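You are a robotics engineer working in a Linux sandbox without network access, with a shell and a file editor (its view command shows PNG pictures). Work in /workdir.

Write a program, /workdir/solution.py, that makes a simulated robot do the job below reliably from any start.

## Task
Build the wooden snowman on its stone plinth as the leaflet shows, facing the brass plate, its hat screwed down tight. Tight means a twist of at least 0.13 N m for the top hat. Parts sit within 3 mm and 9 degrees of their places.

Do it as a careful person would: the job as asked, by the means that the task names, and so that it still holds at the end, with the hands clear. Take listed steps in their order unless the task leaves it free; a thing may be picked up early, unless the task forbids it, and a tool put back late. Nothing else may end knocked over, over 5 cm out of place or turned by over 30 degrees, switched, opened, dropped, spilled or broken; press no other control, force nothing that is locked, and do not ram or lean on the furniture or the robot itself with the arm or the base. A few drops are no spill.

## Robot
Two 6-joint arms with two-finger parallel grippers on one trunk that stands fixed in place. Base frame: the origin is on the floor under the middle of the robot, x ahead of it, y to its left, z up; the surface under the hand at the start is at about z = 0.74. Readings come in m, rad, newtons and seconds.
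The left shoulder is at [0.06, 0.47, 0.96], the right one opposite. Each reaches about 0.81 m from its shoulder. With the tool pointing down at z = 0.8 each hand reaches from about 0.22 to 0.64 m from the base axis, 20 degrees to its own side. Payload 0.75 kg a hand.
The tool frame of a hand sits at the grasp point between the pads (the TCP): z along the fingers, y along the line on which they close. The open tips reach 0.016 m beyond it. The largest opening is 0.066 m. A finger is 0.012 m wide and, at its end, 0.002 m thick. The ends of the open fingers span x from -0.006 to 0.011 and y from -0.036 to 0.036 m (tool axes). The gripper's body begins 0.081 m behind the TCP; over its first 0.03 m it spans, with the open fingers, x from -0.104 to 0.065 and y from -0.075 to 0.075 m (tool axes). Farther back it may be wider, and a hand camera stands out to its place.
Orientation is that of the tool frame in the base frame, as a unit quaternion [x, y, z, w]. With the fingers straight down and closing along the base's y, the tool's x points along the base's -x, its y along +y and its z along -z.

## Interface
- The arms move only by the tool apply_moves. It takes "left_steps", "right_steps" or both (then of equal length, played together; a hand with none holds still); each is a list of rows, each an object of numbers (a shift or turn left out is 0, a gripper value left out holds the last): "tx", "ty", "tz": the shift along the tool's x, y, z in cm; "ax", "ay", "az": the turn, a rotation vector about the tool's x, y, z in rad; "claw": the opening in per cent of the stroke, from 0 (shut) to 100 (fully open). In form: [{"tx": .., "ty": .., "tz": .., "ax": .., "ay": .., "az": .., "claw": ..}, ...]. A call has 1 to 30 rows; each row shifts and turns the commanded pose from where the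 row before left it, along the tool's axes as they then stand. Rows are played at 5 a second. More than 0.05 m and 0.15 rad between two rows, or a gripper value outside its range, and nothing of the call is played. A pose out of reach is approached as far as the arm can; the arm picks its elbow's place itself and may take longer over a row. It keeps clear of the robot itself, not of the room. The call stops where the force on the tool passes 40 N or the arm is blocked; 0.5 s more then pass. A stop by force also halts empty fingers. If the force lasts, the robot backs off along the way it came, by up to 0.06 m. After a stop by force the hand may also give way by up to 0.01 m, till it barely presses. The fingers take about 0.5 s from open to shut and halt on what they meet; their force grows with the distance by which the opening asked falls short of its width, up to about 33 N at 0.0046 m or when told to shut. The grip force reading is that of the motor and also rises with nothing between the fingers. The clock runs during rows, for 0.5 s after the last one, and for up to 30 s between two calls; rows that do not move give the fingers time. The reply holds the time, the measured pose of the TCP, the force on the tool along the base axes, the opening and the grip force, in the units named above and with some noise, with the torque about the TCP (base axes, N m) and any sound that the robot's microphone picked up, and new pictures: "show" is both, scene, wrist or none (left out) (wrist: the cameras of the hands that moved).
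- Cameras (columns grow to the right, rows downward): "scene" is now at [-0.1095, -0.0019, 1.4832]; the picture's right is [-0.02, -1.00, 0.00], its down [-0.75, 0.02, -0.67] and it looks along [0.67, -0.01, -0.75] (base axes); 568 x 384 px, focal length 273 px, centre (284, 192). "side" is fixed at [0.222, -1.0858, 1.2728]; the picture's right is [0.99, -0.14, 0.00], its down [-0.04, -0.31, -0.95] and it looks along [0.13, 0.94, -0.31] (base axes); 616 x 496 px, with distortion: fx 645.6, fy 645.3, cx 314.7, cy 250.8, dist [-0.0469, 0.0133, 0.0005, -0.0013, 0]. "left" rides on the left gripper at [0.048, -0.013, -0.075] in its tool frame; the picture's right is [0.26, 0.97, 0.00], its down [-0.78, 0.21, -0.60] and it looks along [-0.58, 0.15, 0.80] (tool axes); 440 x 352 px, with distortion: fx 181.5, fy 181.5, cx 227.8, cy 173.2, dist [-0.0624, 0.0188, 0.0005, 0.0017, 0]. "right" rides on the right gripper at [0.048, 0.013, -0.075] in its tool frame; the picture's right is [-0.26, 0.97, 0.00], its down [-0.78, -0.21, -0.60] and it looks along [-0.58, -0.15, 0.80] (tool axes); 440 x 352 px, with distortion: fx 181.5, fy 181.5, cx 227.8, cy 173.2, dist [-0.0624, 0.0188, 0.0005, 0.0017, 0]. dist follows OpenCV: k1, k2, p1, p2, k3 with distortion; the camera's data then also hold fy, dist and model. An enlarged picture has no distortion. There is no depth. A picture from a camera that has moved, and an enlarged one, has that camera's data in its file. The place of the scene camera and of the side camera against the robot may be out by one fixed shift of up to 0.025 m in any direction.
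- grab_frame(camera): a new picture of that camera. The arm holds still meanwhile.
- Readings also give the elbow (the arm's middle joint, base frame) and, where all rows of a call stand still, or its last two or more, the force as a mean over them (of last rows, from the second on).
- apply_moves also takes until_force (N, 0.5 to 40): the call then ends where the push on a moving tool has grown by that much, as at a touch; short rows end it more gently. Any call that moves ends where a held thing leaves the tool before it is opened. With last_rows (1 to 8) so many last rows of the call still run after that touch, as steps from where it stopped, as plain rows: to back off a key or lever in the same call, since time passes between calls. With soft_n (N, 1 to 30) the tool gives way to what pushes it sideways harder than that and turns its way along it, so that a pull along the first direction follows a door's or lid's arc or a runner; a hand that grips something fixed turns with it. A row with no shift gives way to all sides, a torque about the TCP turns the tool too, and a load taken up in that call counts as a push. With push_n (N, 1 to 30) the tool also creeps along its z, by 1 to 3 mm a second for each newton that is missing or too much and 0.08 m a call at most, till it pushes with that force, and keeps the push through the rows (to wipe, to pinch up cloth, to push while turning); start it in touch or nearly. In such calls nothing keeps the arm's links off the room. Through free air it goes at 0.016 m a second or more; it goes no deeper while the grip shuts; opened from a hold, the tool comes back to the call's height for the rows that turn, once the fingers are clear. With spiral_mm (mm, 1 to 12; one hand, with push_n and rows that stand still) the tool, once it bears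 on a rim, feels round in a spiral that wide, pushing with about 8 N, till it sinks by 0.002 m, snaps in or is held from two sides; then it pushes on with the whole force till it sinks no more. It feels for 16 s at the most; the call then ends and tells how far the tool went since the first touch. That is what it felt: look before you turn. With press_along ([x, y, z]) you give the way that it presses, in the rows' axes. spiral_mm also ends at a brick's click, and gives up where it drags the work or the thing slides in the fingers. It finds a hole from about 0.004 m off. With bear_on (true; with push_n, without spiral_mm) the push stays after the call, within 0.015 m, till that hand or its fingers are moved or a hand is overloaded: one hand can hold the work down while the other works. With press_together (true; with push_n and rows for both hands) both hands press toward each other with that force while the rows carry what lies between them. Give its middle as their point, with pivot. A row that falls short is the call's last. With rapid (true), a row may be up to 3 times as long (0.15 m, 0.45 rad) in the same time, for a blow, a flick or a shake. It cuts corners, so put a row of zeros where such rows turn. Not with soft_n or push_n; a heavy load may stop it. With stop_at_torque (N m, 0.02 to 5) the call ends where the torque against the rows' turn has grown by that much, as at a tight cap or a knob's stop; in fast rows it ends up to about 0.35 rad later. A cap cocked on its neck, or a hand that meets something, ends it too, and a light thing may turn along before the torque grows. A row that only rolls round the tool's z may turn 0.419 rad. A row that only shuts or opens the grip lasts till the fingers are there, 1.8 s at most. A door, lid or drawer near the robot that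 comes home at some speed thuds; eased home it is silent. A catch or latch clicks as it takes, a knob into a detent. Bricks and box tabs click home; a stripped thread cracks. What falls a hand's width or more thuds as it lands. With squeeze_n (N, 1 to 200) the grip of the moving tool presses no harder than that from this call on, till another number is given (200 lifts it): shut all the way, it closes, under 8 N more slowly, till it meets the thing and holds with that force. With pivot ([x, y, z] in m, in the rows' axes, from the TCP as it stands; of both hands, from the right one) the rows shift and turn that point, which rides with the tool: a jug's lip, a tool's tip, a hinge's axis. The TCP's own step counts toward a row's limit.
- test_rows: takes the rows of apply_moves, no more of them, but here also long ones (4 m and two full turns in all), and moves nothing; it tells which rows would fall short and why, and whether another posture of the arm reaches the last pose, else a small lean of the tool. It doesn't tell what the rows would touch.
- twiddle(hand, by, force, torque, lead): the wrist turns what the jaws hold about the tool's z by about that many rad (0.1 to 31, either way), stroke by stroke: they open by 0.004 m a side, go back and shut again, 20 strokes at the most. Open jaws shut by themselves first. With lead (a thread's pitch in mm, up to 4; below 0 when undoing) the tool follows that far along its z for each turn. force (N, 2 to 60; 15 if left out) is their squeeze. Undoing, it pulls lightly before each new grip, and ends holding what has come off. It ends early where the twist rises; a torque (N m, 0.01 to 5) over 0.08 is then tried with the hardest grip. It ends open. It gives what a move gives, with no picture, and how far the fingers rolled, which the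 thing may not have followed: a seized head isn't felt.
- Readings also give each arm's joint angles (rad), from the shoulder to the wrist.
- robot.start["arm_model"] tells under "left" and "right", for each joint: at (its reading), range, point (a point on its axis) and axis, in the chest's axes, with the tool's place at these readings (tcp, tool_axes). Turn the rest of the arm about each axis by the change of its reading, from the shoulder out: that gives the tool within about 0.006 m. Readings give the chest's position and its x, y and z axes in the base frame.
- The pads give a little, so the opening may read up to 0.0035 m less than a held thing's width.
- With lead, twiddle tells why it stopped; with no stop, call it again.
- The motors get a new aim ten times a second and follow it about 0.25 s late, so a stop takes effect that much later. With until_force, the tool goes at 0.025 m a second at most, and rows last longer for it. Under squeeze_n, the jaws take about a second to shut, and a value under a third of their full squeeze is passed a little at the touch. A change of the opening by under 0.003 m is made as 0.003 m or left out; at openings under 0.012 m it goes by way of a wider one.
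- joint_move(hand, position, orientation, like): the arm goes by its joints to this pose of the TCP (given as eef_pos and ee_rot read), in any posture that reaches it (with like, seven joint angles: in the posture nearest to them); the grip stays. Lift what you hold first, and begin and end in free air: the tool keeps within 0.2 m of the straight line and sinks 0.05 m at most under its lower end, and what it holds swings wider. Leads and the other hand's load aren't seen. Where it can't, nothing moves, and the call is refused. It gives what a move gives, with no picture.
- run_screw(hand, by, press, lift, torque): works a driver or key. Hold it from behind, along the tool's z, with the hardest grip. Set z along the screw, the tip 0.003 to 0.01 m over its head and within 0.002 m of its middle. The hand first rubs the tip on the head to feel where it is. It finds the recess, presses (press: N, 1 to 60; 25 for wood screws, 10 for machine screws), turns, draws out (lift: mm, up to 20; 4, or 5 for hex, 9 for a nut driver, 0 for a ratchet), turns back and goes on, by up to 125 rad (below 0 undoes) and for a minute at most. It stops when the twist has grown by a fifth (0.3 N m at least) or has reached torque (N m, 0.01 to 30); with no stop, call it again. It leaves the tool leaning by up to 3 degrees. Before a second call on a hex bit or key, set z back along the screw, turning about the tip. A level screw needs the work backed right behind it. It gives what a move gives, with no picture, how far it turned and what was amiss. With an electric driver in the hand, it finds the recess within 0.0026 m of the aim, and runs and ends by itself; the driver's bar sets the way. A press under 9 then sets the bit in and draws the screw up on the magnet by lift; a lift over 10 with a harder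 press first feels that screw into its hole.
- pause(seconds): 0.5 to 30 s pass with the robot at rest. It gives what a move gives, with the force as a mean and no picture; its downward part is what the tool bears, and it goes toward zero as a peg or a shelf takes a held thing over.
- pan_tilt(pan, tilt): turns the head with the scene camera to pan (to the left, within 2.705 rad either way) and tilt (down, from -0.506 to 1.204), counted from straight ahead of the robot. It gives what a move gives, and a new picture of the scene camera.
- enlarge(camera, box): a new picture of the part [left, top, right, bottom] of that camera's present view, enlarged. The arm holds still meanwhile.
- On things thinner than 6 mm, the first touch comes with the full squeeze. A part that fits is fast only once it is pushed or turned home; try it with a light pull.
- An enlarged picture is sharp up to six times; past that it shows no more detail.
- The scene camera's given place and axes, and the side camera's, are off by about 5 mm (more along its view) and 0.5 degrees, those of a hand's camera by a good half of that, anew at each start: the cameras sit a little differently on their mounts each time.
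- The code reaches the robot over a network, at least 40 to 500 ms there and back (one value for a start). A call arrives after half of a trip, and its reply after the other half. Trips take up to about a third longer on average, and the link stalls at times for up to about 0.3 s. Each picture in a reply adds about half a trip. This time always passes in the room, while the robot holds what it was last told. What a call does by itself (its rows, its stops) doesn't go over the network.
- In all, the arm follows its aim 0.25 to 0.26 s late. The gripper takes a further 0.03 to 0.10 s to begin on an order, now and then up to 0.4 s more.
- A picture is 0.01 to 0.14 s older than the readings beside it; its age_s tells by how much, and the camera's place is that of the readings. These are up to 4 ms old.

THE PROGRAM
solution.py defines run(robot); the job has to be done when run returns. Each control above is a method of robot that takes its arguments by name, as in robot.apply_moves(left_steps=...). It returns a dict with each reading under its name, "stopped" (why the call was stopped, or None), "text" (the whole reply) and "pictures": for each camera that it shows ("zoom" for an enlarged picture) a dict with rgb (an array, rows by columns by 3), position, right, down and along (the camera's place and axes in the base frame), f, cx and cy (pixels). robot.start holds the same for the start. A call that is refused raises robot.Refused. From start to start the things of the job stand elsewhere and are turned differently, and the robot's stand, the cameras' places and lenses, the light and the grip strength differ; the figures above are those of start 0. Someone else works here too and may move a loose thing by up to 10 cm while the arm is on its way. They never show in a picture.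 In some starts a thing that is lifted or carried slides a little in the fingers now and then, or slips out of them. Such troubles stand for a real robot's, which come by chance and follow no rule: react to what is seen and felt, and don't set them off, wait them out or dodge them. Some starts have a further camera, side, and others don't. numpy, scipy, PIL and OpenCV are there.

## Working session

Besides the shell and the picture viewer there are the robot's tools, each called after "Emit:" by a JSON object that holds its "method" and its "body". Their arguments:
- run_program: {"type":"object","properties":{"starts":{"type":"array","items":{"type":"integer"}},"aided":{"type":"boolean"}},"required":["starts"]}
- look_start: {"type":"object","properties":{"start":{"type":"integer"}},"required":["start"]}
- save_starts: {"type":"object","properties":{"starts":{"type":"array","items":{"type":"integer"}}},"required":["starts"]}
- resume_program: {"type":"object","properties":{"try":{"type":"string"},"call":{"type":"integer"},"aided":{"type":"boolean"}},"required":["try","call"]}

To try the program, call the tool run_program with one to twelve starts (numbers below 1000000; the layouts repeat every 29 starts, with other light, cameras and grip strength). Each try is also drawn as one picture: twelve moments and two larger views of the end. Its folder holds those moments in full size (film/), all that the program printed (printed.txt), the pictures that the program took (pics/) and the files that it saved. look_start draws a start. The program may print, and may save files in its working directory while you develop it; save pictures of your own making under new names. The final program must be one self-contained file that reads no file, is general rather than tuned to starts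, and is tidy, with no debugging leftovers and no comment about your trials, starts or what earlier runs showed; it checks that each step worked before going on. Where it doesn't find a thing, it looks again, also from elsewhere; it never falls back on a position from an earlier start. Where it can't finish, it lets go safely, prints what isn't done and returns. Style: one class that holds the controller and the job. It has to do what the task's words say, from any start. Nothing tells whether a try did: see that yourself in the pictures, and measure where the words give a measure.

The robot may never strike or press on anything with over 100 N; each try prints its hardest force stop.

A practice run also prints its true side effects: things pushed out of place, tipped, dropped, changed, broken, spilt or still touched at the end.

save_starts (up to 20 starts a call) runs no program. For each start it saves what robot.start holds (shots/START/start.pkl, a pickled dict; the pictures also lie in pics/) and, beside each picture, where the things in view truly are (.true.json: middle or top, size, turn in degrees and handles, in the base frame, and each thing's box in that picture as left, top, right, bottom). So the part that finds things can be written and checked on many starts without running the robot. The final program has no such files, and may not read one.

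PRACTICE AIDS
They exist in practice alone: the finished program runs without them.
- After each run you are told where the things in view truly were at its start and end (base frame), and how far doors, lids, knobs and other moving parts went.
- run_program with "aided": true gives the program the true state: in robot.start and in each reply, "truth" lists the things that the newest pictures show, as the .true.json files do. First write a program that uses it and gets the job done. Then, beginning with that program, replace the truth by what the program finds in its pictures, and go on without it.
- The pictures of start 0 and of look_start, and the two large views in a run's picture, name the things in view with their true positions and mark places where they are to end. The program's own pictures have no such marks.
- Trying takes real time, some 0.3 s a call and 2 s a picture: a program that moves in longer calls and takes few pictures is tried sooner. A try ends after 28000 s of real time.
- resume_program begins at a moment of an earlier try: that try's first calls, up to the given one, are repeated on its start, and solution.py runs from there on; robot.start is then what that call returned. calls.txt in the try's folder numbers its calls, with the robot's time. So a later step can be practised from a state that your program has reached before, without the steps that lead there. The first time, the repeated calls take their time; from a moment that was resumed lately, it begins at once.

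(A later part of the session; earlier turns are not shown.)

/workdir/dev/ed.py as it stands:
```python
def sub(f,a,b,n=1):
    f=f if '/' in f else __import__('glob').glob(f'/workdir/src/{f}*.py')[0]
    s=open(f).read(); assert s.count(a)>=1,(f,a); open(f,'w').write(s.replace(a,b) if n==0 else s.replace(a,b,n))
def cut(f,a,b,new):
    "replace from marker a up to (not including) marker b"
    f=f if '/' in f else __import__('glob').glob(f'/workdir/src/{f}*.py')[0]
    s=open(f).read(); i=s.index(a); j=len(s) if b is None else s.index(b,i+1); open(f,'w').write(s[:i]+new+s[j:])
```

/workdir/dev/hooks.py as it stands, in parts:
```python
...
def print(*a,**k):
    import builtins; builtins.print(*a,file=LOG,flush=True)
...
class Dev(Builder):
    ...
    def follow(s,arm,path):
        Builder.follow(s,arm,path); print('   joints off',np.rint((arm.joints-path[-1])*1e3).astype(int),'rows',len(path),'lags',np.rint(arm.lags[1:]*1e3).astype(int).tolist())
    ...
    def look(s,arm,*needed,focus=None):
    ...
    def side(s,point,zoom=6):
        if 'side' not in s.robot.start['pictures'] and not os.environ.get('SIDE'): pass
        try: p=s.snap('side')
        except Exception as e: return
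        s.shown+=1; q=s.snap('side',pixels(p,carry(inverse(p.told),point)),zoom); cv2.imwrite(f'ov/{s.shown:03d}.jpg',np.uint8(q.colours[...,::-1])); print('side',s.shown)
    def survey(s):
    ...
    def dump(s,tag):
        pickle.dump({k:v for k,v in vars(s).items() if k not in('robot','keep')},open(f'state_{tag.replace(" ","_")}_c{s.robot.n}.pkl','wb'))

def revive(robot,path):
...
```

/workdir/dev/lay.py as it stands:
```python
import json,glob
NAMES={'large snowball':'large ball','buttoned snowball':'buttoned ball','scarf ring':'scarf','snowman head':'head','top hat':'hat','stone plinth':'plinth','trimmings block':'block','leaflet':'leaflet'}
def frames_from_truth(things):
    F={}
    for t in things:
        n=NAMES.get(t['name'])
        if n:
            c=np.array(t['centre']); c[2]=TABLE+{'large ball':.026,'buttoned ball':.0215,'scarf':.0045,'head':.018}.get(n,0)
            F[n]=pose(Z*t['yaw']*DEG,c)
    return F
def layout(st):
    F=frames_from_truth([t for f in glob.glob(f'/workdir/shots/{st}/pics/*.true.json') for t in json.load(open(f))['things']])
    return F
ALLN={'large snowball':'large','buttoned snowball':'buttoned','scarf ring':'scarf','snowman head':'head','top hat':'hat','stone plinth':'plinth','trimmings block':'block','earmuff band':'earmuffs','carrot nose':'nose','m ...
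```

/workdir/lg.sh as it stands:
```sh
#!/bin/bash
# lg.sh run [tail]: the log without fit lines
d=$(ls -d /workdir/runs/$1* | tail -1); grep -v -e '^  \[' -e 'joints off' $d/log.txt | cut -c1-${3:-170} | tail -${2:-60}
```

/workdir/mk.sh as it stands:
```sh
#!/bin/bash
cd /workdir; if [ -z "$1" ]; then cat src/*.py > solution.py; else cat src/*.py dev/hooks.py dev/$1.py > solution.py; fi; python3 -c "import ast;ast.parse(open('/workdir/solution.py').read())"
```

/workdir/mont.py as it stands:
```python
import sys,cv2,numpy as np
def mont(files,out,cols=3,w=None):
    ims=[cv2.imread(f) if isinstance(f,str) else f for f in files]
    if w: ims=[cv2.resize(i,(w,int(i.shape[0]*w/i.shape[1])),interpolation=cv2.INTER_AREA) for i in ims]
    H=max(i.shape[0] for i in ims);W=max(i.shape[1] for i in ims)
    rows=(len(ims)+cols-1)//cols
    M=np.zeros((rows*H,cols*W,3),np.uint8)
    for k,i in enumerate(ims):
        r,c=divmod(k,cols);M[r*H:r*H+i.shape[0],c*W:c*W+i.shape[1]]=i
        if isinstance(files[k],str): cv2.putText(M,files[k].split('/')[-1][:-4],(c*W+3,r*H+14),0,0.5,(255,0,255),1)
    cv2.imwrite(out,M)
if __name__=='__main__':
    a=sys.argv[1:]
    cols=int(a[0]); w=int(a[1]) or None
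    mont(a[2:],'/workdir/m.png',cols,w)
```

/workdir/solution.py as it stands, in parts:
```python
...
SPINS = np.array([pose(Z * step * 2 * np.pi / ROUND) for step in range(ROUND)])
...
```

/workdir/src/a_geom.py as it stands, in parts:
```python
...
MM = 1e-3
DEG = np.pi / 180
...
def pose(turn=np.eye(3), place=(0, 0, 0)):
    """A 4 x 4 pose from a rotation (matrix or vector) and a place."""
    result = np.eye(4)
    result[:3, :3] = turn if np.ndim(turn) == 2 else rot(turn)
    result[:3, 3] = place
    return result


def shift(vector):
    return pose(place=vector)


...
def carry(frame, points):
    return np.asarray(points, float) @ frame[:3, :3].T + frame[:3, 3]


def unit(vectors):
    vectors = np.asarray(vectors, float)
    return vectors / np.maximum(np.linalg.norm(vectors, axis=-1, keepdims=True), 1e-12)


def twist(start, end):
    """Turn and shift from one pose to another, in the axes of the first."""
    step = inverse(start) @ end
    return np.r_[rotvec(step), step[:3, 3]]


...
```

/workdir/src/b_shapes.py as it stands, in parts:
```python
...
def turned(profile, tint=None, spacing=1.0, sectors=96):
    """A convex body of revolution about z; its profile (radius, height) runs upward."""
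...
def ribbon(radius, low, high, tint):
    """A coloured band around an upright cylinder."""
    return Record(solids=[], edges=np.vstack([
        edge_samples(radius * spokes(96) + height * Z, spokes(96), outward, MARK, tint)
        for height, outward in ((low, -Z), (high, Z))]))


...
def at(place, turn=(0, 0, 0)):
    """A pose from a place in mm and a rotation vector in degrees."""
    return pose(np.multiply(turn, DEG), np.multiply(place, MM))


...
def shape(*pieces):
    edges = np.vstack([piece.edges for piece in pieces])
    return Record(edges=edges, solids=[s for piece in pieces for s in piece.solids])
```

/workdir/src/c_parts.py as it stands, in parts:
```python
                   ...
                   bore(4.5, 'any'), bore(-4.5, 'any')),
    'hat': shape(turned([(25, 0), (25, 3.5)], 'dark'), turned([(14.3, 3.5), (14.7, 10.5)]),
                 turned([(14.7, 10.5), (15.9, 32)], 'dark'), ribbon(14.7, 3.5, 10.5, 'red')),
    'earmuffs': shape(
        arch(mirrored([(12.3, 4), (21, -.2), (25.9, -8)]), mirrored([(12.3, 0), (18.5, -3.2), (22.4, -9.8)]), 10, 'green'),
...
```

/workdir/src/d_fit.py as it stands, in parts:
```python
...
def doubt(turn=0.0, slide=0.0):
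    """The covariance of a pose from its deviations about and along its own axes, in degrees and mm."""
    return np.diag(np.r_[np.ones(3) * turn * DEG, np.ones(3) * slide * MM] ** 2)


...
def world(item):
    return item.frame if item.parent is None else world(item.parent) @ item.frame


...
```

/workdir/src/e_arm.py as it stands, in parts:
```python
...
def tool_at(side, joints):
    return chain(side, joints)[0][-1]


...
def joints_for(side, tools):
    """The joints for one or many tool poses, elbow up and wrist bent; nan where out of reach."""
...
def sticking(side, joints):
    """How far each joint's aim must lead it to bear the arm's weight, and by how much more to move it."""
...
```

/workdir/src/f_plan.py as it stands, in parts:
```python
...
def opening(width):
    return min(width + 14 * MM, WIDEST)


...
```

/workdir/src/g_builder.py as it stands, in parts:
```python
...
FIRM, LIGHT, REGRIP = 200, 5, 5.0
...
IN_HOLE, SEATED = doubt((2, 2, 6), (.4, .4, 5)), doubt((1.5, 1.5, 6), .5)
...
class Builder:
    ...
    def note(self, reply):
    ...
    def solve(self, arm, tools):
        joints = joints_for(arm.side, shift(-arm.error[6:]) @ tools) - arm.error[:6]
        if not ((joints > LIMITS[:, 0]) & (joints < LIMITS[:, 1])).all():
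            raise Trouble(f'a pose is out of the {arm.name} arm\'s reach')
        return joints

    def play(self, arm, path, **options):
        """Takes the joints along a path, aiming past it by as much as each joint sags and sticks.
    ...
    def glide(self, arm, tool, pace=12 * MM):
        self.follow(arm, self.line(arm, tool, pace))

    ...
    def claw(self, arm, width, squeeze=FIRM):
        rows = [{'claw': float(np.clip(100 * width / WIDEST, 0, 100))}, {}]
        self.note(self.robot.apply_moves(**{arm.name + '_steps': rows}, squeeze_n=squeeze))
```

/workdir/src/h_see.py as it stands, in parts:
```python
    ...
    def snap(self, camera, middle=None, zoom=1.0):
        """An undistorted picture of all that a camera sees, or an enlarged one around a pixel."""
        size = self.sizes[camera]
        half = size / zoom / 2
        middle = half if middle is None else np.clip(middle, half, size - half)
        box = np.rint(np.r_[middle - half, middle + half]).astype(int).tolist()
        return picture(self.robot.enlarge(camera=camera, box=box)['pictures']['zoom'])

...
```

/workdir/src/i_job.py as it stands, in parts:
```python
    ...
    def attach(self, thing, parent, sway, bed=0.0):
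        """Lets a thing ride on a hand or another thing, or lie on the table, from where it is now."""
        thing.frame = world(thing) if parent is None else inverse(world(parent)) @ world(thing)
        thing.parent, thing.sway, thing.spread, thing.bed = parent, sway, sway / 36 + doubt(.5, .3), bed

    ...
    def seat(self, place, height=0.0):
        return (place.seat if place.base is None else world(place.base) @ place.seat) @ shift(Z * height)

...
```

View /workdir/m.png

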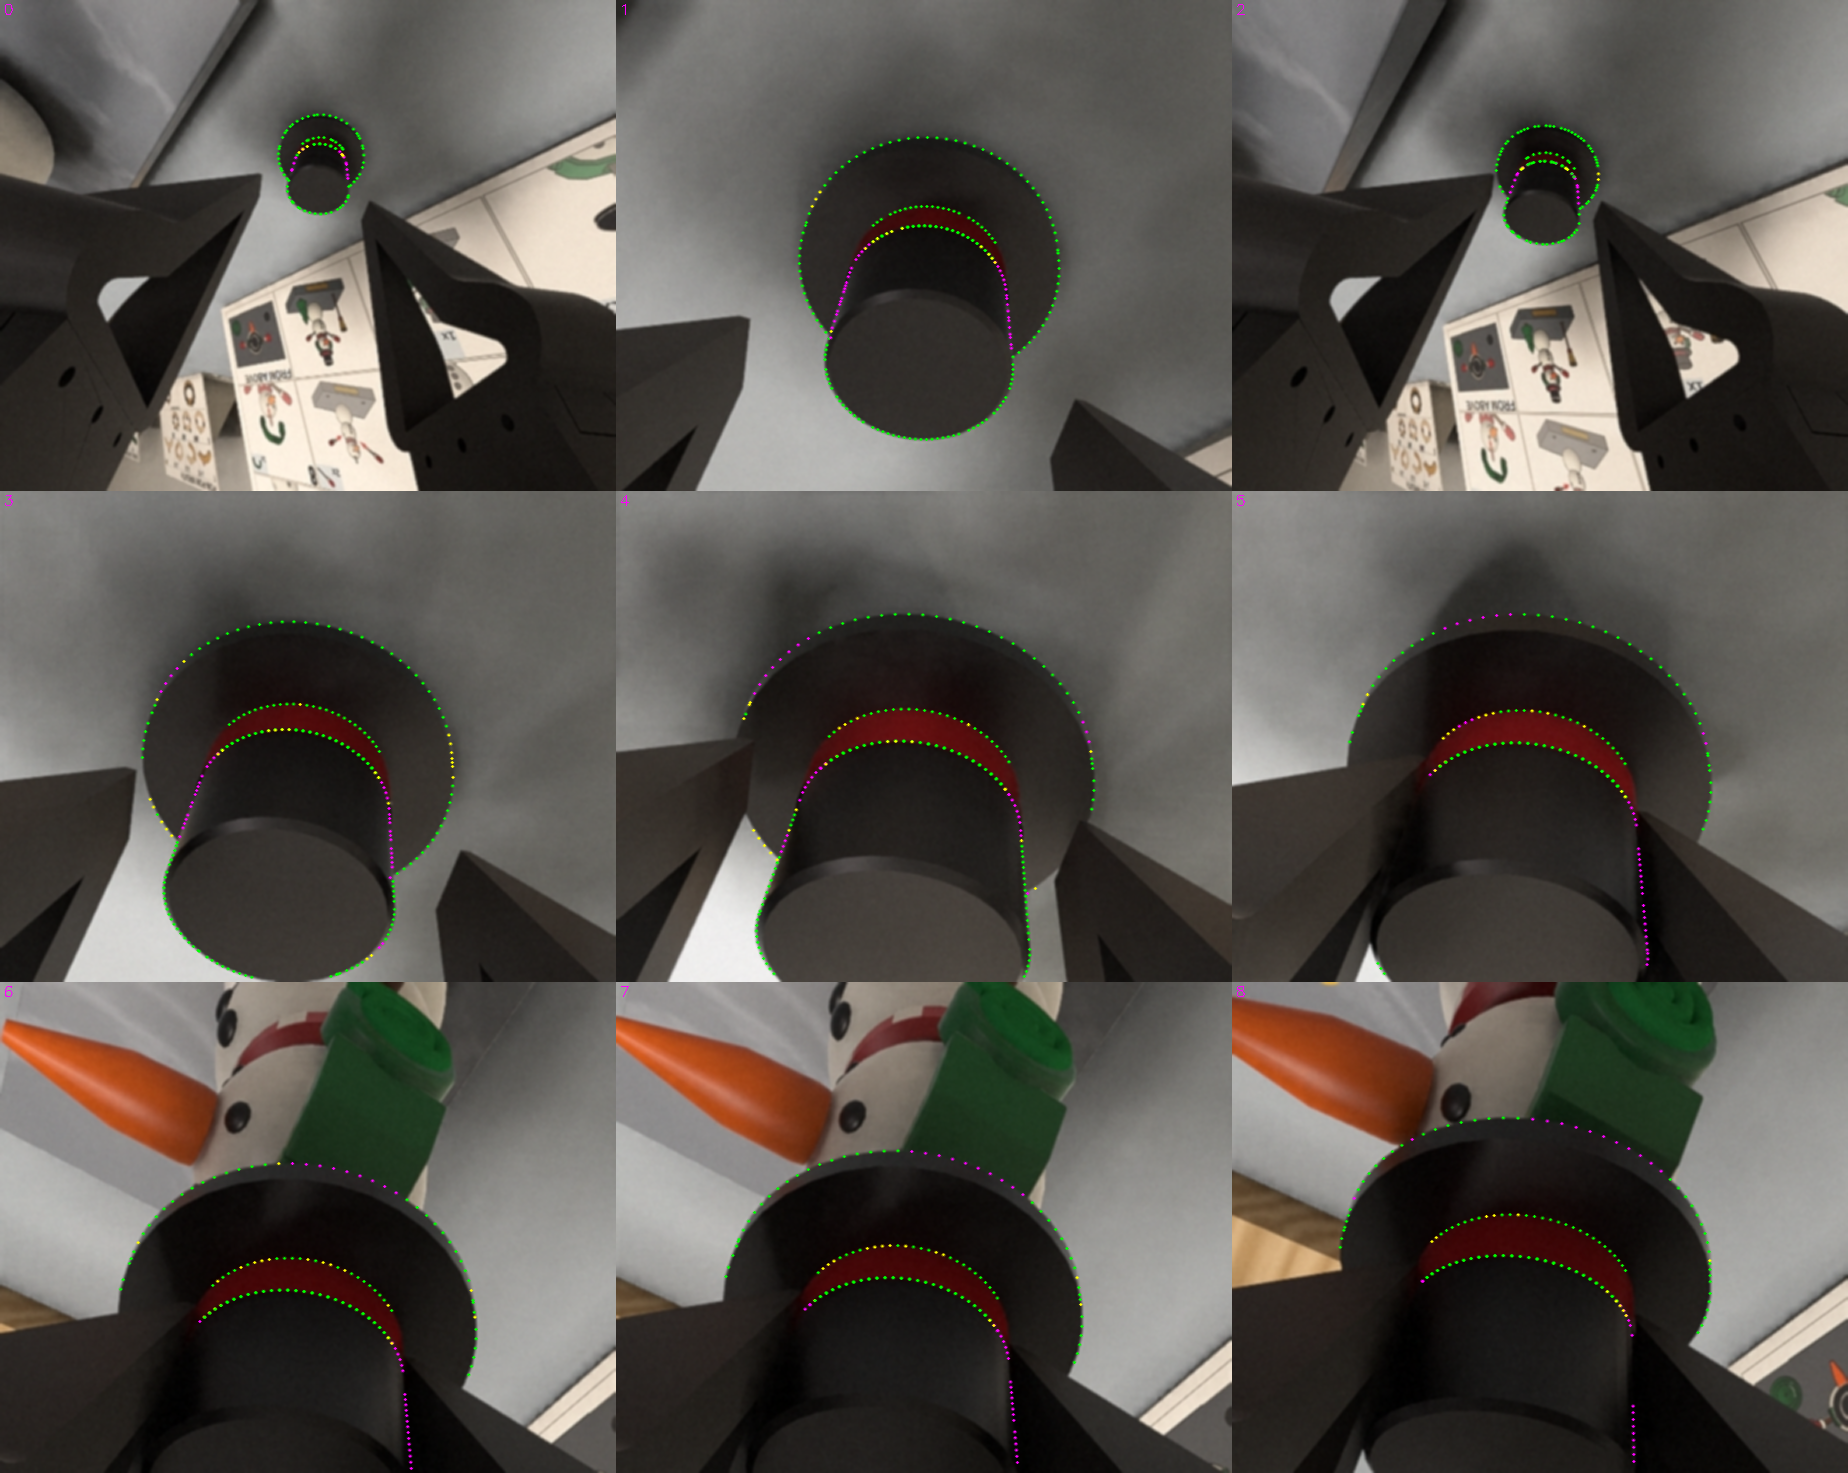

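```bash
cd /workdir; cat > /tmp/e.py <<'EOF'
exec(open('/workdir/dev/ed.py').read())
cut('c_',"    'hat': shape","    'earmuffs'","""    'hat': shape(turned([(25, 0), (25, 4)], 'dark'), turned([(14.6, 4), (15.9, 29)]),
                 turned([(15.9, 29), (16, 31.2), (14.9, 32.3)], 'dark'), ribbon(15, 4, 10.8, 'red')),
""")
EOF
python3 /tmp/e.py
cat > dev/e6.py <<'EOF'
def tr(b):
    T=b.robot.last['truth']; T=T['things'] if isinstance(T,dict) else T
    print('   TRUE',[(x['name'][:7],x['centre'],x['yaw'],x.get('foot_top_z')) for x in T if x['name'] in('top hat','stone plinth','large snowball','snowman head')])
def run(robot):
    b=revive(robot,'/workdir/runs/027_start2/state_haton_c506.pkl'); b.keep=None
    try:
        arm=b.arms[0]; hat=b.things['hat']; place=b.place
        b.side(carry(world(b.things['plinth']),(0,0,.03)),6); b.side(carry(world(b.things['plinth']),(.09,0,.02)),6)
        b.look(arm,hat); tr(b); print(b.robot.last['truth'])
        print(arm.joints)
        b.claw(arm,opening(arm.width)); arm.held=None; b.attach(hat,place.base,IN_HOLE,place.entry)
        b.look(arm,hat); tr(b); print('hat',twist(place.seat,hat.frame)/np.repeat([DEG,MM],3))
        T=arm.hand.frame; toward=unit(T[:3,0]*(1,1,0))
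        def tool():
            W=world(hat); return pose(np.array([toward,np.cross(-Z,toward),-Z]).T,W[:3,3]+Z*24*MM)
        for i in range(3):
            b.glide(arm,tool()); b.look(arm,hat); print('off',twist(arm.hand.frame,tool())/np.repeat([DEG,MM],3))
        b.dump('hatgrip')
        for i in range(6):
            r=b.note(b.robot.twiddle(hand='left',by=6.28,force=15,torque=.2,lead=1.25)); print(r['text'])
            b.look(arm,hat); tr(b); print('hat',twist(place.seat,hat.frame)/np.repeat([DEG,MM],3),'off',twist(arm.hand.frame,tool())/np.repeat([DEG,MM],3))
            if r['stopped']: break
        b.side(b.seat(place)[:3,3])
    except Exception: print(traceback.format_exc())
EOF
./mk.sh e6
```

```text
(no output)
```

Emit:
{"method": "resume_program", "body": {"try": "027_start2", "call": 506, "aided": true}}

```text
start 2: the program ran to its end; ended at 703 s after 19 calls; force stops 0; side effects: snow earmuffs is still touched; snow hat is still touched; picture: runs/028_start2/film.png
truly, at the start (base frame, m): stone plinth middle [0.405, 0.121, 0.834], turned -94.0 degrees; large snowball middle [0.275, 0.191, 0.766], turned -101.0 degrees; buttoned snowball middle [0.369, 0.37, 0.762], turned 13.0 degrees; snowman head middle [0.474, 0.282, 0.758], turned 48.0 degrees; scarf ring middle [0.372, 0.294, 0.744], turned -160.0 degrees; earmuff band middle [0.362, -0.137, 0.783], turned -95.0 degrees; carrot nose middle [0.235, -0.092, 0.788], turned -95.0 degrees; mitten arm middle [0.314, -0.098, 0.784], turned -95.0 degrees; mitten arm middle [0.308, -0.168, 0.784], turned -95.0 degrees; toy broom middle [0.416, -0.108, 0.806], turned -95.0 degrees; tall fir tree middle [0.413, -0.177, 0.798], turned -95.0 degrees; top hat middle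 [0.54, 0.183, 0.756], turned -75.0 degrees; trimmings block middle [0.336, -0.135, 0.771], turned -95.0 degrees; leaflet middle [0.707, 0.136, 0.873], turned -92.0 degrees
truly, at the end (base frame, m): stone plinth middle [0.405, 0.121, 0.834], turned -94.0 degrees; large snowball middle [0.419, 0.12, 0.798], turned -94.0 degrees; buttoned snowball middle [0.42, 0.12, 0.845], turned -94.0 degrees; snowman head middle [0.42, 0.121, 0.894], turned -93.0 degrees; scarf ring middle [0.42, 0.121, 0.871], turned -3.0 degrees; earmuff band middle [0.422, 0.122, 0.901], turned -92.0 degrees; carrot nose middle [0.388, 0.123, 0.899], turned -122.0 degrees; mitten arm middle [0.422, 0.159, 0.866], turned -95.0 degrees; mitten arm middle [0.417, 0.082, 0.866], turned -88.0 degrees; toy broom middle [0.415, -0.107, 0.806], turned -95.0 degrees; tall fir tree middle [0.412, -0.176, 0.798], turned -95.0 degrees; top hat middle [0.419, 0.121, 0.936], turned 92.0 degrees; leaflet middle [0.707, 0.136, 0.873], turned -92.0 degrees; trimmings block middle [0.335, -0.135, 0.771], turned -95.0 degrees; big white pom-pom middle [0.53, -0.457, 0.778], turned -90.0 degrees; big green pom-pom middle [0.53, -0.523, 0.778], turned -90.0 degrees
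```

```bash
cd /workdir; ./lg.sh 028 120 420 | grep -v 'true hat'
```

```text
side 285
side 286
   TRUE [('stone p', [0.405, 0.121, 0.834], -94.0, [0.74, 0.929]), ('large s', [0.419, 0.12, 0.798], -94.0, [0.772, 0.824]), ('snowman', [0.419, 0.12, 0.894], -94.0, [0.876, 0.912]), ('top hat', [0.419, 0.121, 0.937], -94.0, [0.921, 0.953])]
[{'name': 'stone plinth', 'centre': [0.405, 0.121, 0.834], 'size': [0.2, 0.13, 0.189], 'yaw': -94.0, 'tilt': 0, 'foot_top_z': [0.74, 0.929]}, {'name': 'large snowball', 'centre': [0.419, 0.12, 0.798], 'size': [0.058, 0.058, 0.052], 'yaw': -94.0, 'tilt': 0, 'foot_top_z': [0.772, 0.824]}, {'name': 'buttoned snowball', 'centre': [0.419, 0.12, 0.845], 'size': [0.049, 0.049, 0.043], 'yaw': -94.0, 'tilt': 0, 'foot_top_z': 
[ 0.64  0.31  1.61  0.39  0.92 -0.87]
   TRUE [('stone p', [0.405, 0.121, 0.834], -94.0, [0.74, 0.929]), ('large s', [0.419, 0.12, 0.798], -94.0, [0.772, 0.824]), ('snowman', [0.419, 0.12, 0.894], -94.0, [0.876, 0.912]), ('top hat', [0.419, 0.121, 0.936], -94.0, [0.92, 0.952])]
hat [ 0.35  0.45 -0.22 -2.85  0.31  6.65]
off [-0.23  0.03 -0.05 -0.23  0.43 -0.82]
off [ 0.08 -0.   -0.06 -0.03 -0.29  0.24]
off [-0.24 -0.04 -0.04 -0.53  0.92  0.85]
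time: 663.6
left_eef_pos: [0.4171, 0.1167, 0.9257]
left_ee_rot: [0.943, -0.333, -0.001, 0.019]
left_force: [-0.6, 1.6, 2.2]
left_mean force: [-0.51, 1.67, 2.73]
left_wrist_torque: [-0.05, -0.18, -0.01]
left_grip_width: 0.0658
left_gripper_force: 0.0
left_joint angles: [0.766, 0.541, 0.0, 1.234, 0.037, 1.351, -3.063]
left_elbow: [0.2081, 0.327, 1.1859]
right_eef_pos: [0.375, -0.4702, 1.1487]
right_ee_rot: [0.001, 0.99, 0.0, 0.139]
right_force: [-0.2, 0.1, -0.5]
right_mean force: [0.07, -0.01, -0.08]
right_wrist_torque: [0.03, 0.02, 0.01]
right_grip_width: 0.0334
right_gripper_force: 0.0
right_joint angles: [0.0, -0.295, 0.0, 1.607, 0.0, 1.55, 0.0]
right_elbow: [0.0298, -0.4701, 1.2639]
chest position: [0.0, -0.0001, 0.96]
chest axes: [[1.0, 0.0, 0.0], [0.0, 1.0, 0.0], [0.0, 0.0, 1.0]]
head pan, tilt: [0.269, 0.958]
fingers rolled: 3.019
strokes: 5
   TRUE [('stone p', [0.405, 0.121, 0.834], -94.0, [0.74, 0.929]), ('large s', [0.419, 0.12, 0.798], -94.0, [0.772, 0.824]), ('snowman', [0.419, 0.121, 0.894], -92.0, [0.876, 0.912]), ('top hat', [0.419, 0.121, 0.936], 93.0, [0.92, 0.952])]
hat [ 0.76  0.71  0.09 -0.82  0.12  4.65] off [   0.42   -1.25 -142.54   -1.7    -3.98  -19.23]
  REPLY 522 twiddle time: 702.1 | left_eef_pos: [0.42, 0.1177, 0.9213] | left_ee_rot: [0.951, -0.31, -0.006, 0.013] | left_force: [-3.0, 4.0, 3.3] | left_mean force: [-3.57, 5.02, 3.32] | left_wrist_torque: [-0.33, 0.04, -0.02] | left_grip_width: 0.0469 | left_gripper_force: 14.5 | left_joint angles: [0.764, 0.56, 0.0, 1.216, 0.028, 1.365, -3.014] | left_elbow: [0.212, 0.3249, 1.1819] | right_eef_pos: [0.3751, -0.470
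time: 702.1
left_eef_pos: [0.42, 0.1177, 0.9213]
left_ee_rot: [0.951, -0.31, -0.006, 0.013]
left_force: [-3.0, 4.0, 3.3]
left_mean force: [-3.57, 5.02, 3.32]
left_wrist_torque: [-0.33, 0.04, -0.02]
left_grip_width: 0.0469
left_gripper_force: 14.5
left_joint angles: [0.764, 0.56, 0.0, 1.216, 0.028, 1.365, -3.014]
left_elbow: [0.212, 0.3249, 1.1819]
right_eef_pos: [0.3751, -0.4702, 1.1486]
right_ee_rot: [0.001, 0.99, 0.0, 0.139]
right_force: [0.7, -0.4, -0.6]
right_mean force: [-0.07, 0.09, -0.21]
right_wrist_torque: [0.02, -0.03, -0.02]
right_grip_width: 0.0334
right_gripper_force: 0.1
right_joint angles: [0.0, -0.293, 0.0, 1.607, 0.0, 1.55, 0.0]
right_elbow: [0.0298, -0.4701, 1.2639]
chest position: [0.0, -0.0001, 0.96]
chest axes: [[1.0, 0.0, 0.0], [0.0, 1.0, 0.0], [0.0, 0.0, 1.0]]
head pan, tilt: [0.269, 0.958]
fingers rolled: 0.0
strokes: 0
stopped: the grip shut on nothing
   TRUE [('stone p', [0.405, 0.121, 0.834], -94.0, [0.74, 0.929]), ('large s', [0.419, 0.12, 0.798], -94.0, [0.772, 0.824]), ('snowman', [0.42, 0.121, 0.894], -93.0, [0.876, 0.912]), ('top hat', [0.419, 0.121, 0.936], 92.0, [0.92, 0.952])]
hat [ 0.61  0.82 -0.01 -0.75  0.08  4.55] off [  -0.68   -1.56 -139.72   -3.48   -1.84  -23.27]
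side 297
```

```bash
cd /workdir/runs/028_start2/ov; python3 /workdir/mont.py 3 620 285.jpg 286.jpg 297.jpg
```

```text
[ WARN:0@0.005] global loadsave.cpp:275 findDecoder imread_('285.jpg'): can't open/read file: check file path/integrity
[ WARN:0@0.005] global loadsave.cpp:275 findDecoder imread_('286.jpg'): can't open/read file: check file path/integrity
Traceback (most recent call last):
  File "/workdir/mont.py", line 15, in <module>
    mont(a[2:],'/workdir/m.png',cols,w)
    ~~~~^^^^^^^^^^^^^^^^^^^^^^^^^^^^^^^
  File "/workdir/mont.py", line 4, in mont
    if w: ims=[cv2.resize(i,(w,int(i.shape[0]*w/i.shape[1])),interpolation=cv2.INTER_AREA) for i in ims]
                                   ^^^^^^^
AttributeError: 'NoneType' object has no attribute 'shape'
```

View /workdir/m.png

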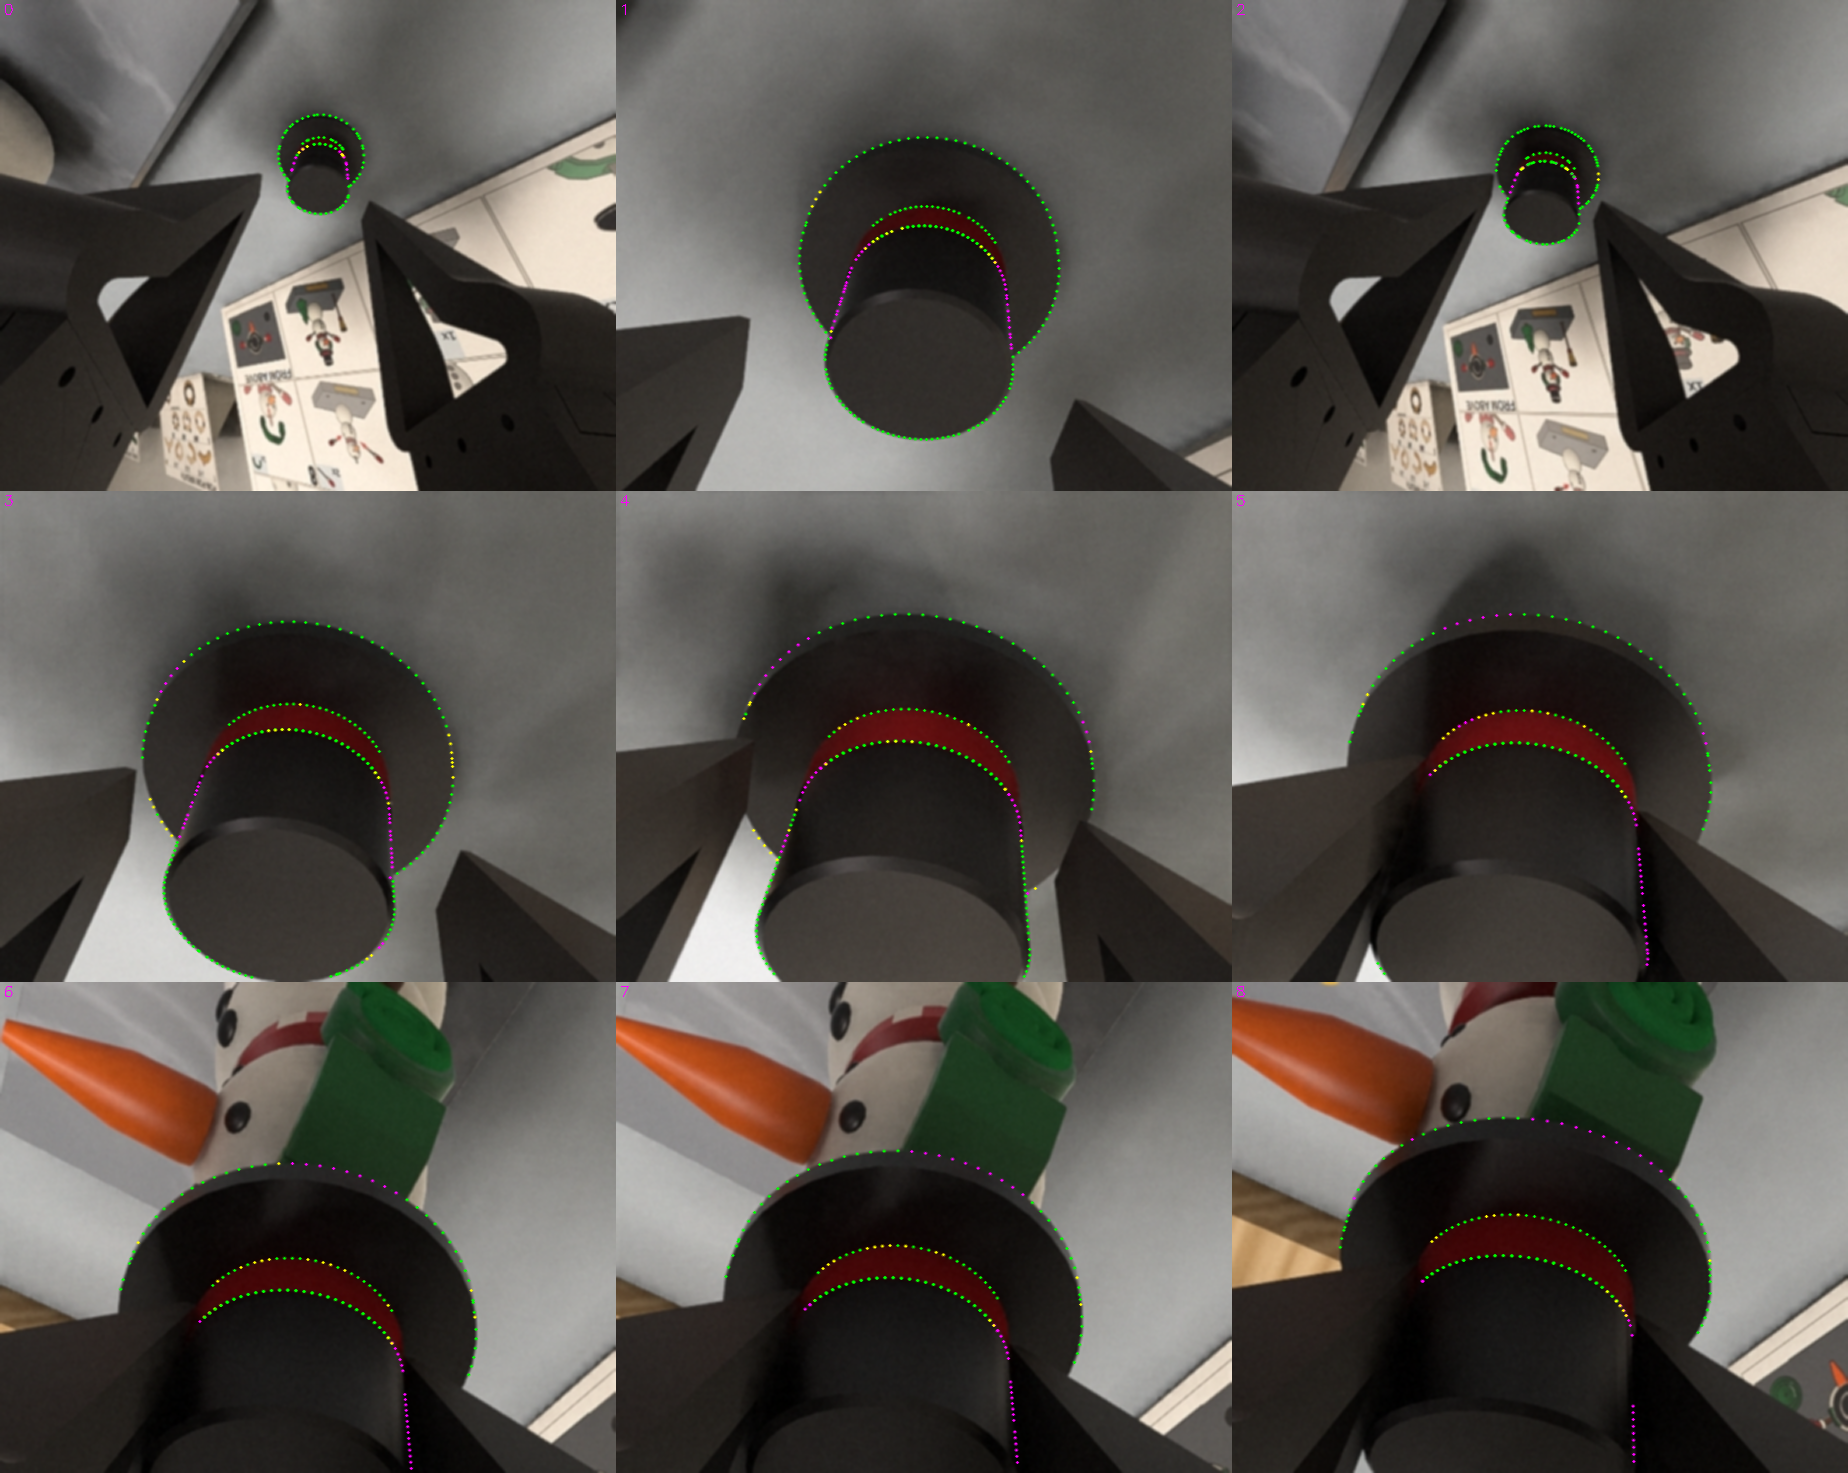

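```bash
cd /workdir/runs/028_start2/; sed -i "s|s.shown+=1; q=s.snap('side'|os.makedirs('ov',exist_ok=True); s.shown+=1; q=s.snap('side'|" /workdir/dev/hooks.py; ls pics | grep png | tr '\n' ' '; f=($(ls pics/*.png)); python3 /workdir/mont.py 3 620 ${f[1]} ${f[3]} ov/297.jpg
```

```text
555_zoom.png 556_zoom.png 557_zoom.png 558_zoom.png 559_zoom.png 560_zoom.png 562_zoom.png 564_zoom.png 566_zoom.png 569_zoom.png 572_zoom.png 575_zoom.png 576_zoom.png 577_zoom.png 
```

View /workdir/m.png

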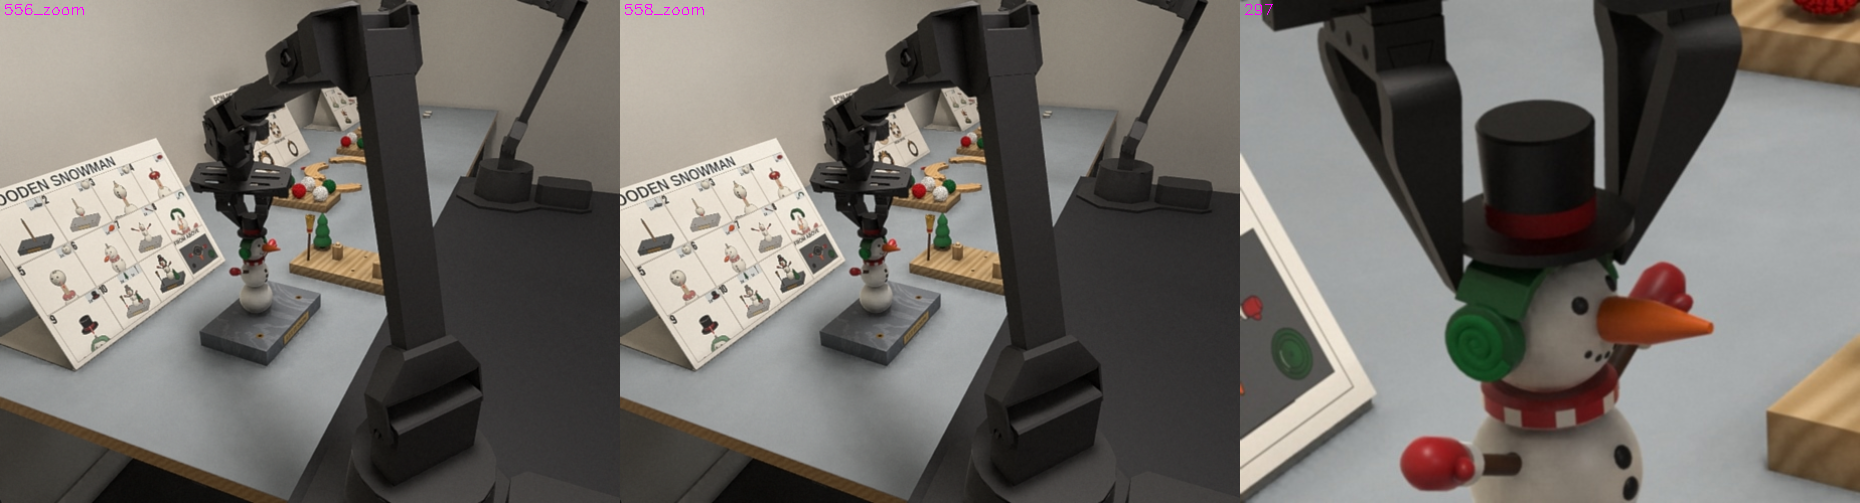

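```bash
cd /workdir/runs/028_start2/; python3 /workdir/mont.py 2 800 pics/557_zoom.png pics/559_zoom.png
```

```text
(no output)
```

View /workdir/m.png

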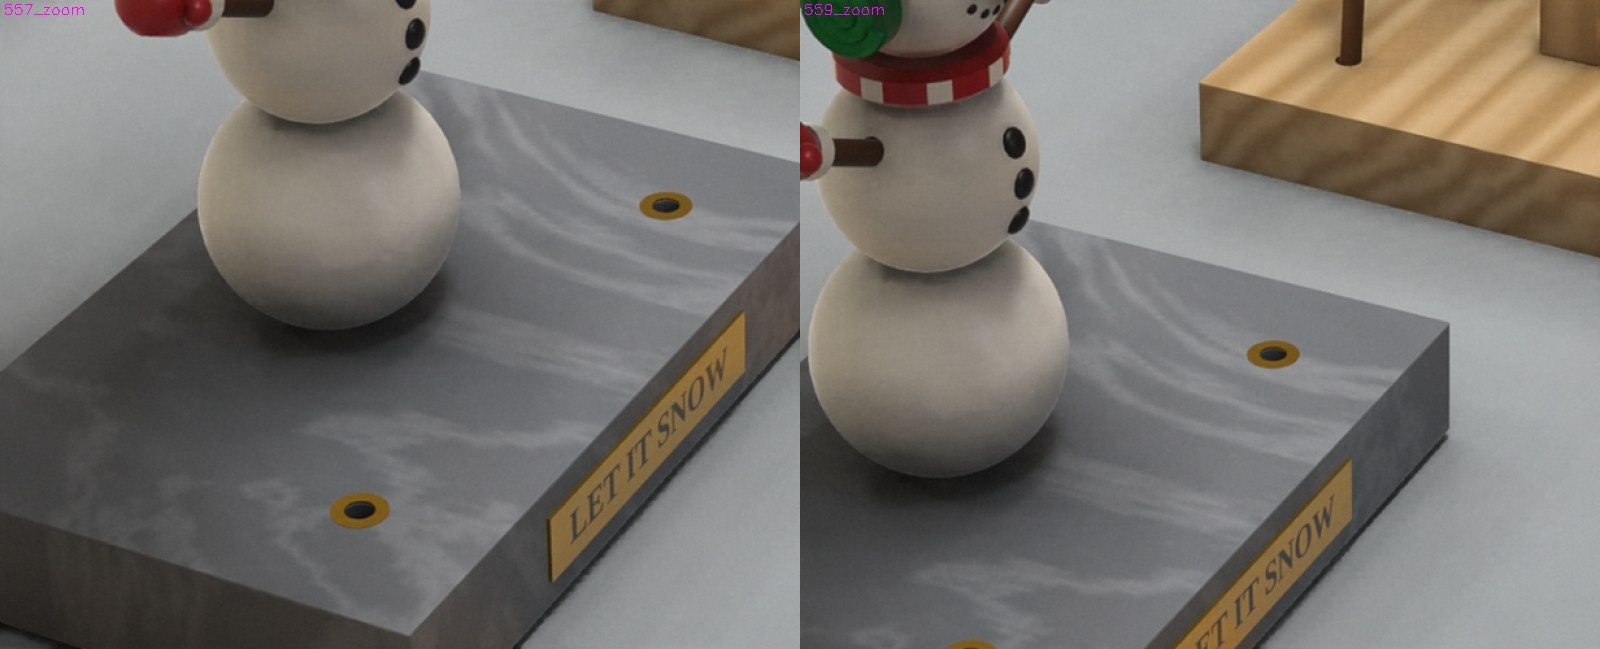

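```bash
cd /workdir; cat > dev/e6.py <<'EOF'
def tr(b):
    T=b.robot.last['truth']
    return [(x['centre'][2],x['yaw']) for x in T if x['name'] in('top hat','stone plinth','earmuff band')]
def run(robot):
    b=revive(robot,'/workdir/runs/027_start2/state_haton_c506.pkl'); b.keep=None
    try:
        arm=b.arms[0]; hat=b.things['hat']; place=b.place
        b.claw(arm,opening(arm.width)); arm.held=None; b.attach(hat,place.base,doubt((1,1,0),(.3,.3,3)),place.entry)
        hat.frame=place.seat@shift(Z*5*MM)
        b.look(arm,hat)
        grip=at((0,0,26),180*Y)
        def axis(): return b.seat(place,twist(place.seat,hat.frame)[5])
        q=np.array([joints_for(1,axis()@S@grip)[5] for S in SPINS]); first=np.argmin(np.abs(q-2.0)); print(q,first)
        def tool(a): return axis()@SPINS[first]@pose(-Z*a)@grip
        def j6(): return arm.command[5]-arm.joints[5]
        def tq(): return np.dot(b.robot.last['left_wrist_torque'],tool_at(1,arm.joints)[:3,2])
        b.glide(arm,tool(0)@shift(-Z*.01))
        for i in range(9):
            for k in range(3):
                b.look(arm,hat); off=twist(arm.hand.frame,tool(0))
                if np.abs(off[3:]).max()<1*MM: break
                b.glide(arm,tool(0))
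            print('stroke',i,'hat',twist(place.seat,hat.frame)/np.repeat([DEG,MM],3),tr(b),'off',off/np.repeat([DEG,MM],3))
            b.claw(arm,0,LIGHT); print(' w',arm.width,b.robot.last['left_gripper_force'])
            hit=0
            for part in range(4):
                b.play(arm,b.solve(arm,np.array([shift(-Z*(1*MM+1.25*MM*a/6.28))@tool(a) for a in part+np.arange(1,9)/8])))
                print('   lag',round(j6()*1e3,1),'tq',round(tq(),3),b.robot.last['left_force'])
                if abs(tq())>.07: hit=1; break
            if hit: break
            b.claw(arm,opening(.03))
            b.follow(arm,b.solve(arm,np.array([tool(a) for a in np.linspace(4,0,30)])))
        b.look(arm,hat); print('hat',twist(place.seat,hat.frame)/np.repeat([DEG,MM],3),tr(b)); b.dump('seated')
        b.claw(arm,0)
        for i in range(40):
            b.play(arm,[arm.command-sticking(1,arm.joints)[0]*0-np.array([0,0,0,0,0,.02])][:0]) if 0 else None
            r=b.note(b.robot.apply_moves(left_steps=[{'az':.02},{},{}])); arm.command=arm.command-np.array([0,0,0,0,0,.02])
            b.snap('left'); print('   lag',round(j6()*1e3,1),'q',round(arm.joints[5],3),'tq',round(tq(),3),tr(b))
    except Exception: print(traceback.format_exc())
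EOF
./mk.sh e6
```

```text
(no output)
```

Emit:
{"method": "resume_program", "body": {"try": "027_start2", "call": 506, "aided": true}}

```text
start 2: the program ran to its end; ended at 628 s after 20 calls; force stops 0; side effects: snow hat is still touched; picture: runs/029_start2/film.png
truly, at the start (base frame, m): stone plinth middle [0.405, 0.121, 0.834], turned -94.0 degrees; large snowball middle [0.275, 0.191, 0.766], turned -101.0 degrees; buttoned snowball middle [0.369, 0.37, 0.762], turned 13.0 degrees; snowman head middle [0.474, 0.282, 0.758], turned 48.0 degrees; scarf ring middle [0.372, 0.294, 0.744], turned -160.0 degrees; earmuff band middle [0.362, -0.137, 0.783], turned -95.0 degrees; carrot nose middle [0.235, -0.092, 0.788], turned -95.0 degrees; mitten arm middle [0.314, -0.098, 0.784], turned -95.0 degrees; mitten arm middle [0.308, -0.168, 0.784], turned -95.0 degrees; toy broom middle [0.416, -0.108, 0.806], turned -95.0 degrees; tall fir tree middle [0.413, -0.177, 0.798], turned -95.0 degrees; top hat middle [0.54, 0.183, 0.756], turned -75.0 degrees; trimmings block middle [0.336, -0.135, 0.771], turned -95.0 degrees; leaflet middle [0.707, 0.136, 0.873], turned -92.0 degrees
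truly, at the end (base frame, m): stone plinth middle [0.405, 0.121, 0.834], turned -94.0 degrees; large snowball middle [0.419, 0.12, 0.798], turned -94.0 degrees; buttoned snowball middle [0.419, 0.12, 0.845], turned -94.0 degrees; snowman head middle [0.419, 0.12, 0.894], turned -94.0 degrees; scarf ring middle [0.419, 0.12, 0.871], turned -4.0 degrees; earmuff band middle [0.419, 0.12, 0.9], turned -94.0 degrees; carrot nose middle [0.388, 0.122, 0.899], turned -122.0 degrees; mitten arm middle [0.422, 0.159, 0.866], turned -95.0 degrees; mitten arm middle [0.417, 0.082, 0.866], turned -89.0 degrees; toy broom middle [0.415, -0.107, 0.806], turned -95.0 degrees; tall fir tree middle [0.412, -0.176, 0.798], turned -95.0 degrees; top hat middle [0.419, 0.121, 0.936], turned 38.0 degrees; leaflet middle [0.707, 0.136, 0.873], turned -92.0 degrees; trimmings block middle [0.335, -0.135, 0.771], turned -95.0 degrees; big white pom-pom middle [0.53, -0.457, 0.778], turned -90.0 degrees; big green pom-pom middle [0.53, -0.523, 0.778], turned -90.0 degrees
```

```bash
cd /workdir; ./lg.sh 029 220 220 | grep -v 'true hat'
```

```text
[-0.86 -0.6  -0.34 -0.07  0.19  0.45  0.71  0.97  1.23  1.5   1.76  2.02  2.28  2.54  2.81  3.07 -2.95 -2.69 -2.43 -2.17 -1.91 -1.65 -1.38 -1.12] 11
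stroke 0 hat [-0.07 -0.03  0.   -0.12 -0.09  5.1 ] [(0.834, -94.0), (0.9, -94.0), (0.936, -94.0)] off [ 0.35 -0.01 -0.16 -0.21 -0.27 -1.25]
 w 0.0295 3.0
   lag -7.3 tq -0.037 [-1.9, 3.1, 3.2]
   lag -5.5 tq -0.02 [-0.2, 1.3, 1.9]
   lag -3.9 tq -0.067 [-1.6, -0.1, -0.1]
   lag -8.7 tq -0.073 [-4.7, 4.2, -2.4]
hat [-0.1  -0.05  0.   -0.09 -0.07  4.98] [(0.834, -94.0), (0.9, -94.0), (0.936, 39.0)]
Traceback (most recent call last):
  File "solution.py", line 1261, in run
    b.snap('left'); print('   lag',round(j6()*1e3,1),'q',round(arm.joints[5],3),'tq',round(tq(),3),tr(b))
                                                                                           ~~^^
  File "solution.py", line 1239, in tq
    def tq(): return np.dot(b.robot.last['left_wrist_torque'],tool_at(1,arm.joints)[:3,2])
                            ~~~~~~~~~~~~^^^^^^^^^^^^^^^^^^^^^
KeyError: 'left_wrist_torque'
```

```bash
cd /workdir; python3 - <<'EOF'
s=open('dev/e6.py').read()
s=s.replace("abs(tq())>.07","abs(j6())>.03").replace("b.snap('left'); print('   lag',round(j6()*1e3,1),'q',round(arm.joints[5],3),'tq',round(tq(),3),tr(b))","t=tq(); b.snap('left'); print('   lag',round(j6()*1e3,1),'q',round(arm.joints[5],3),'tq',round(t,3),tr(b))")
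s=s.replace("-Z*(1*MM+1.25*MM*a/6.28)","-Z*((1 if i<3 else 4)*MM+1.25*MM*a/6.28)").replace("range(9)","range(12)")
open('dev/e6.py','w').write(s)
EOF
./mk.sh e6
```

```text
(no output)
```

Emit:
{"method": "resume_program", "body": {"try": "027_start2", "call": 506, "aided": true}}

```text
start 2: the program ran to its end; ended at 952 s after 224 calls; force stops 0; side effects: snow hat is still touched; picture: runs/030_start2/film.png
truly, at the start (base frame, m): stone plinth middle [0.405, 0.121, 0.834], turned -94.0 degrees; large snowball middle [0.275, 0.191, 0.766], turned -101.0 degrees; buttoned snowball middle [0.369, 0.37, 0.762], turned 13.0 degrees; snowman head middle [0.474, 0.282, 0.758], turned 48.0 degrees; scarf ring middle [0.372, 0.294, 0.744], turned -160.0 degrees; earmuff band middle [0.362, -0.137, 0.783], turned -95.0 degrees; carrot nose middle [0.235, -0.092, 0.788], turned -95.0 degrees; mitten arm middle [0.314, -0.098, 0.784], turned -95.0 degrees; mitten arm middle [0.308, -0.168, 0.784], turned -95.0 degrees; toy broom middle [0.416, -0.108, 0.806], turned -95.0 degrees; tall fir tree middle [0.413, -0.177, 0.798], turned -95.0 degrees; top hat middle [0.54, 0.183, 0.756], turned -75.0 degrees; trimmings block middle [0.336, -0.135, 0.771], turned -95.0 degrees; leaflet middle [0.707, 0.136, 0.873], turned -92.0 degrees
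truly, at the end (base frame, m): stone plinth middle [0.405, 0.121, 0.834], turned -94.0 degrees; large snowball middle [0.419, 0.12, 0.798], turned -94.0 degrees; buttoned snowball middle [0.419, 0.12, 0.845], turned -95.0 degrees; snowman head middle [0.419, 0.12, 0.894], turned -97.0 degrees; scarf ring middle [0.419, 0.12, 0.871], turned -7.0 degrees; earmuff band middle [0.419, 0.12, 0.9], turned -99.0 degrees; carrot nose middle [0.388, 0.124, 0.899], turned -115.0 degrees; mitten arm middle [0.422, 0.159, 0.866], turned -94.0 degrees; mitten arm middle [0.416, 0.082, 0.866], turned -71.0 degrees; toy broom middle [0.415, -0.107, 0.806], turned -95.0 degrees; tall fir tree middle [0.412, -0.176, 0.798], turned -95.0 degrees; top hat middle [0.419, 0.121, 0.932], turned -148.0 degrees; leaflet middle [0.707, 0.136, 0.873], turned -92.0 degrees; trimmings block middle [0.335, -0.135, 0.771], turned -95.0 degrees; big white pom-pom middle [0.53, -0.457, 0.778], turned -90.0 degrees; big green pom-pom middle [0.53, -0.523, 0.778], turned -90.0 degrees
```

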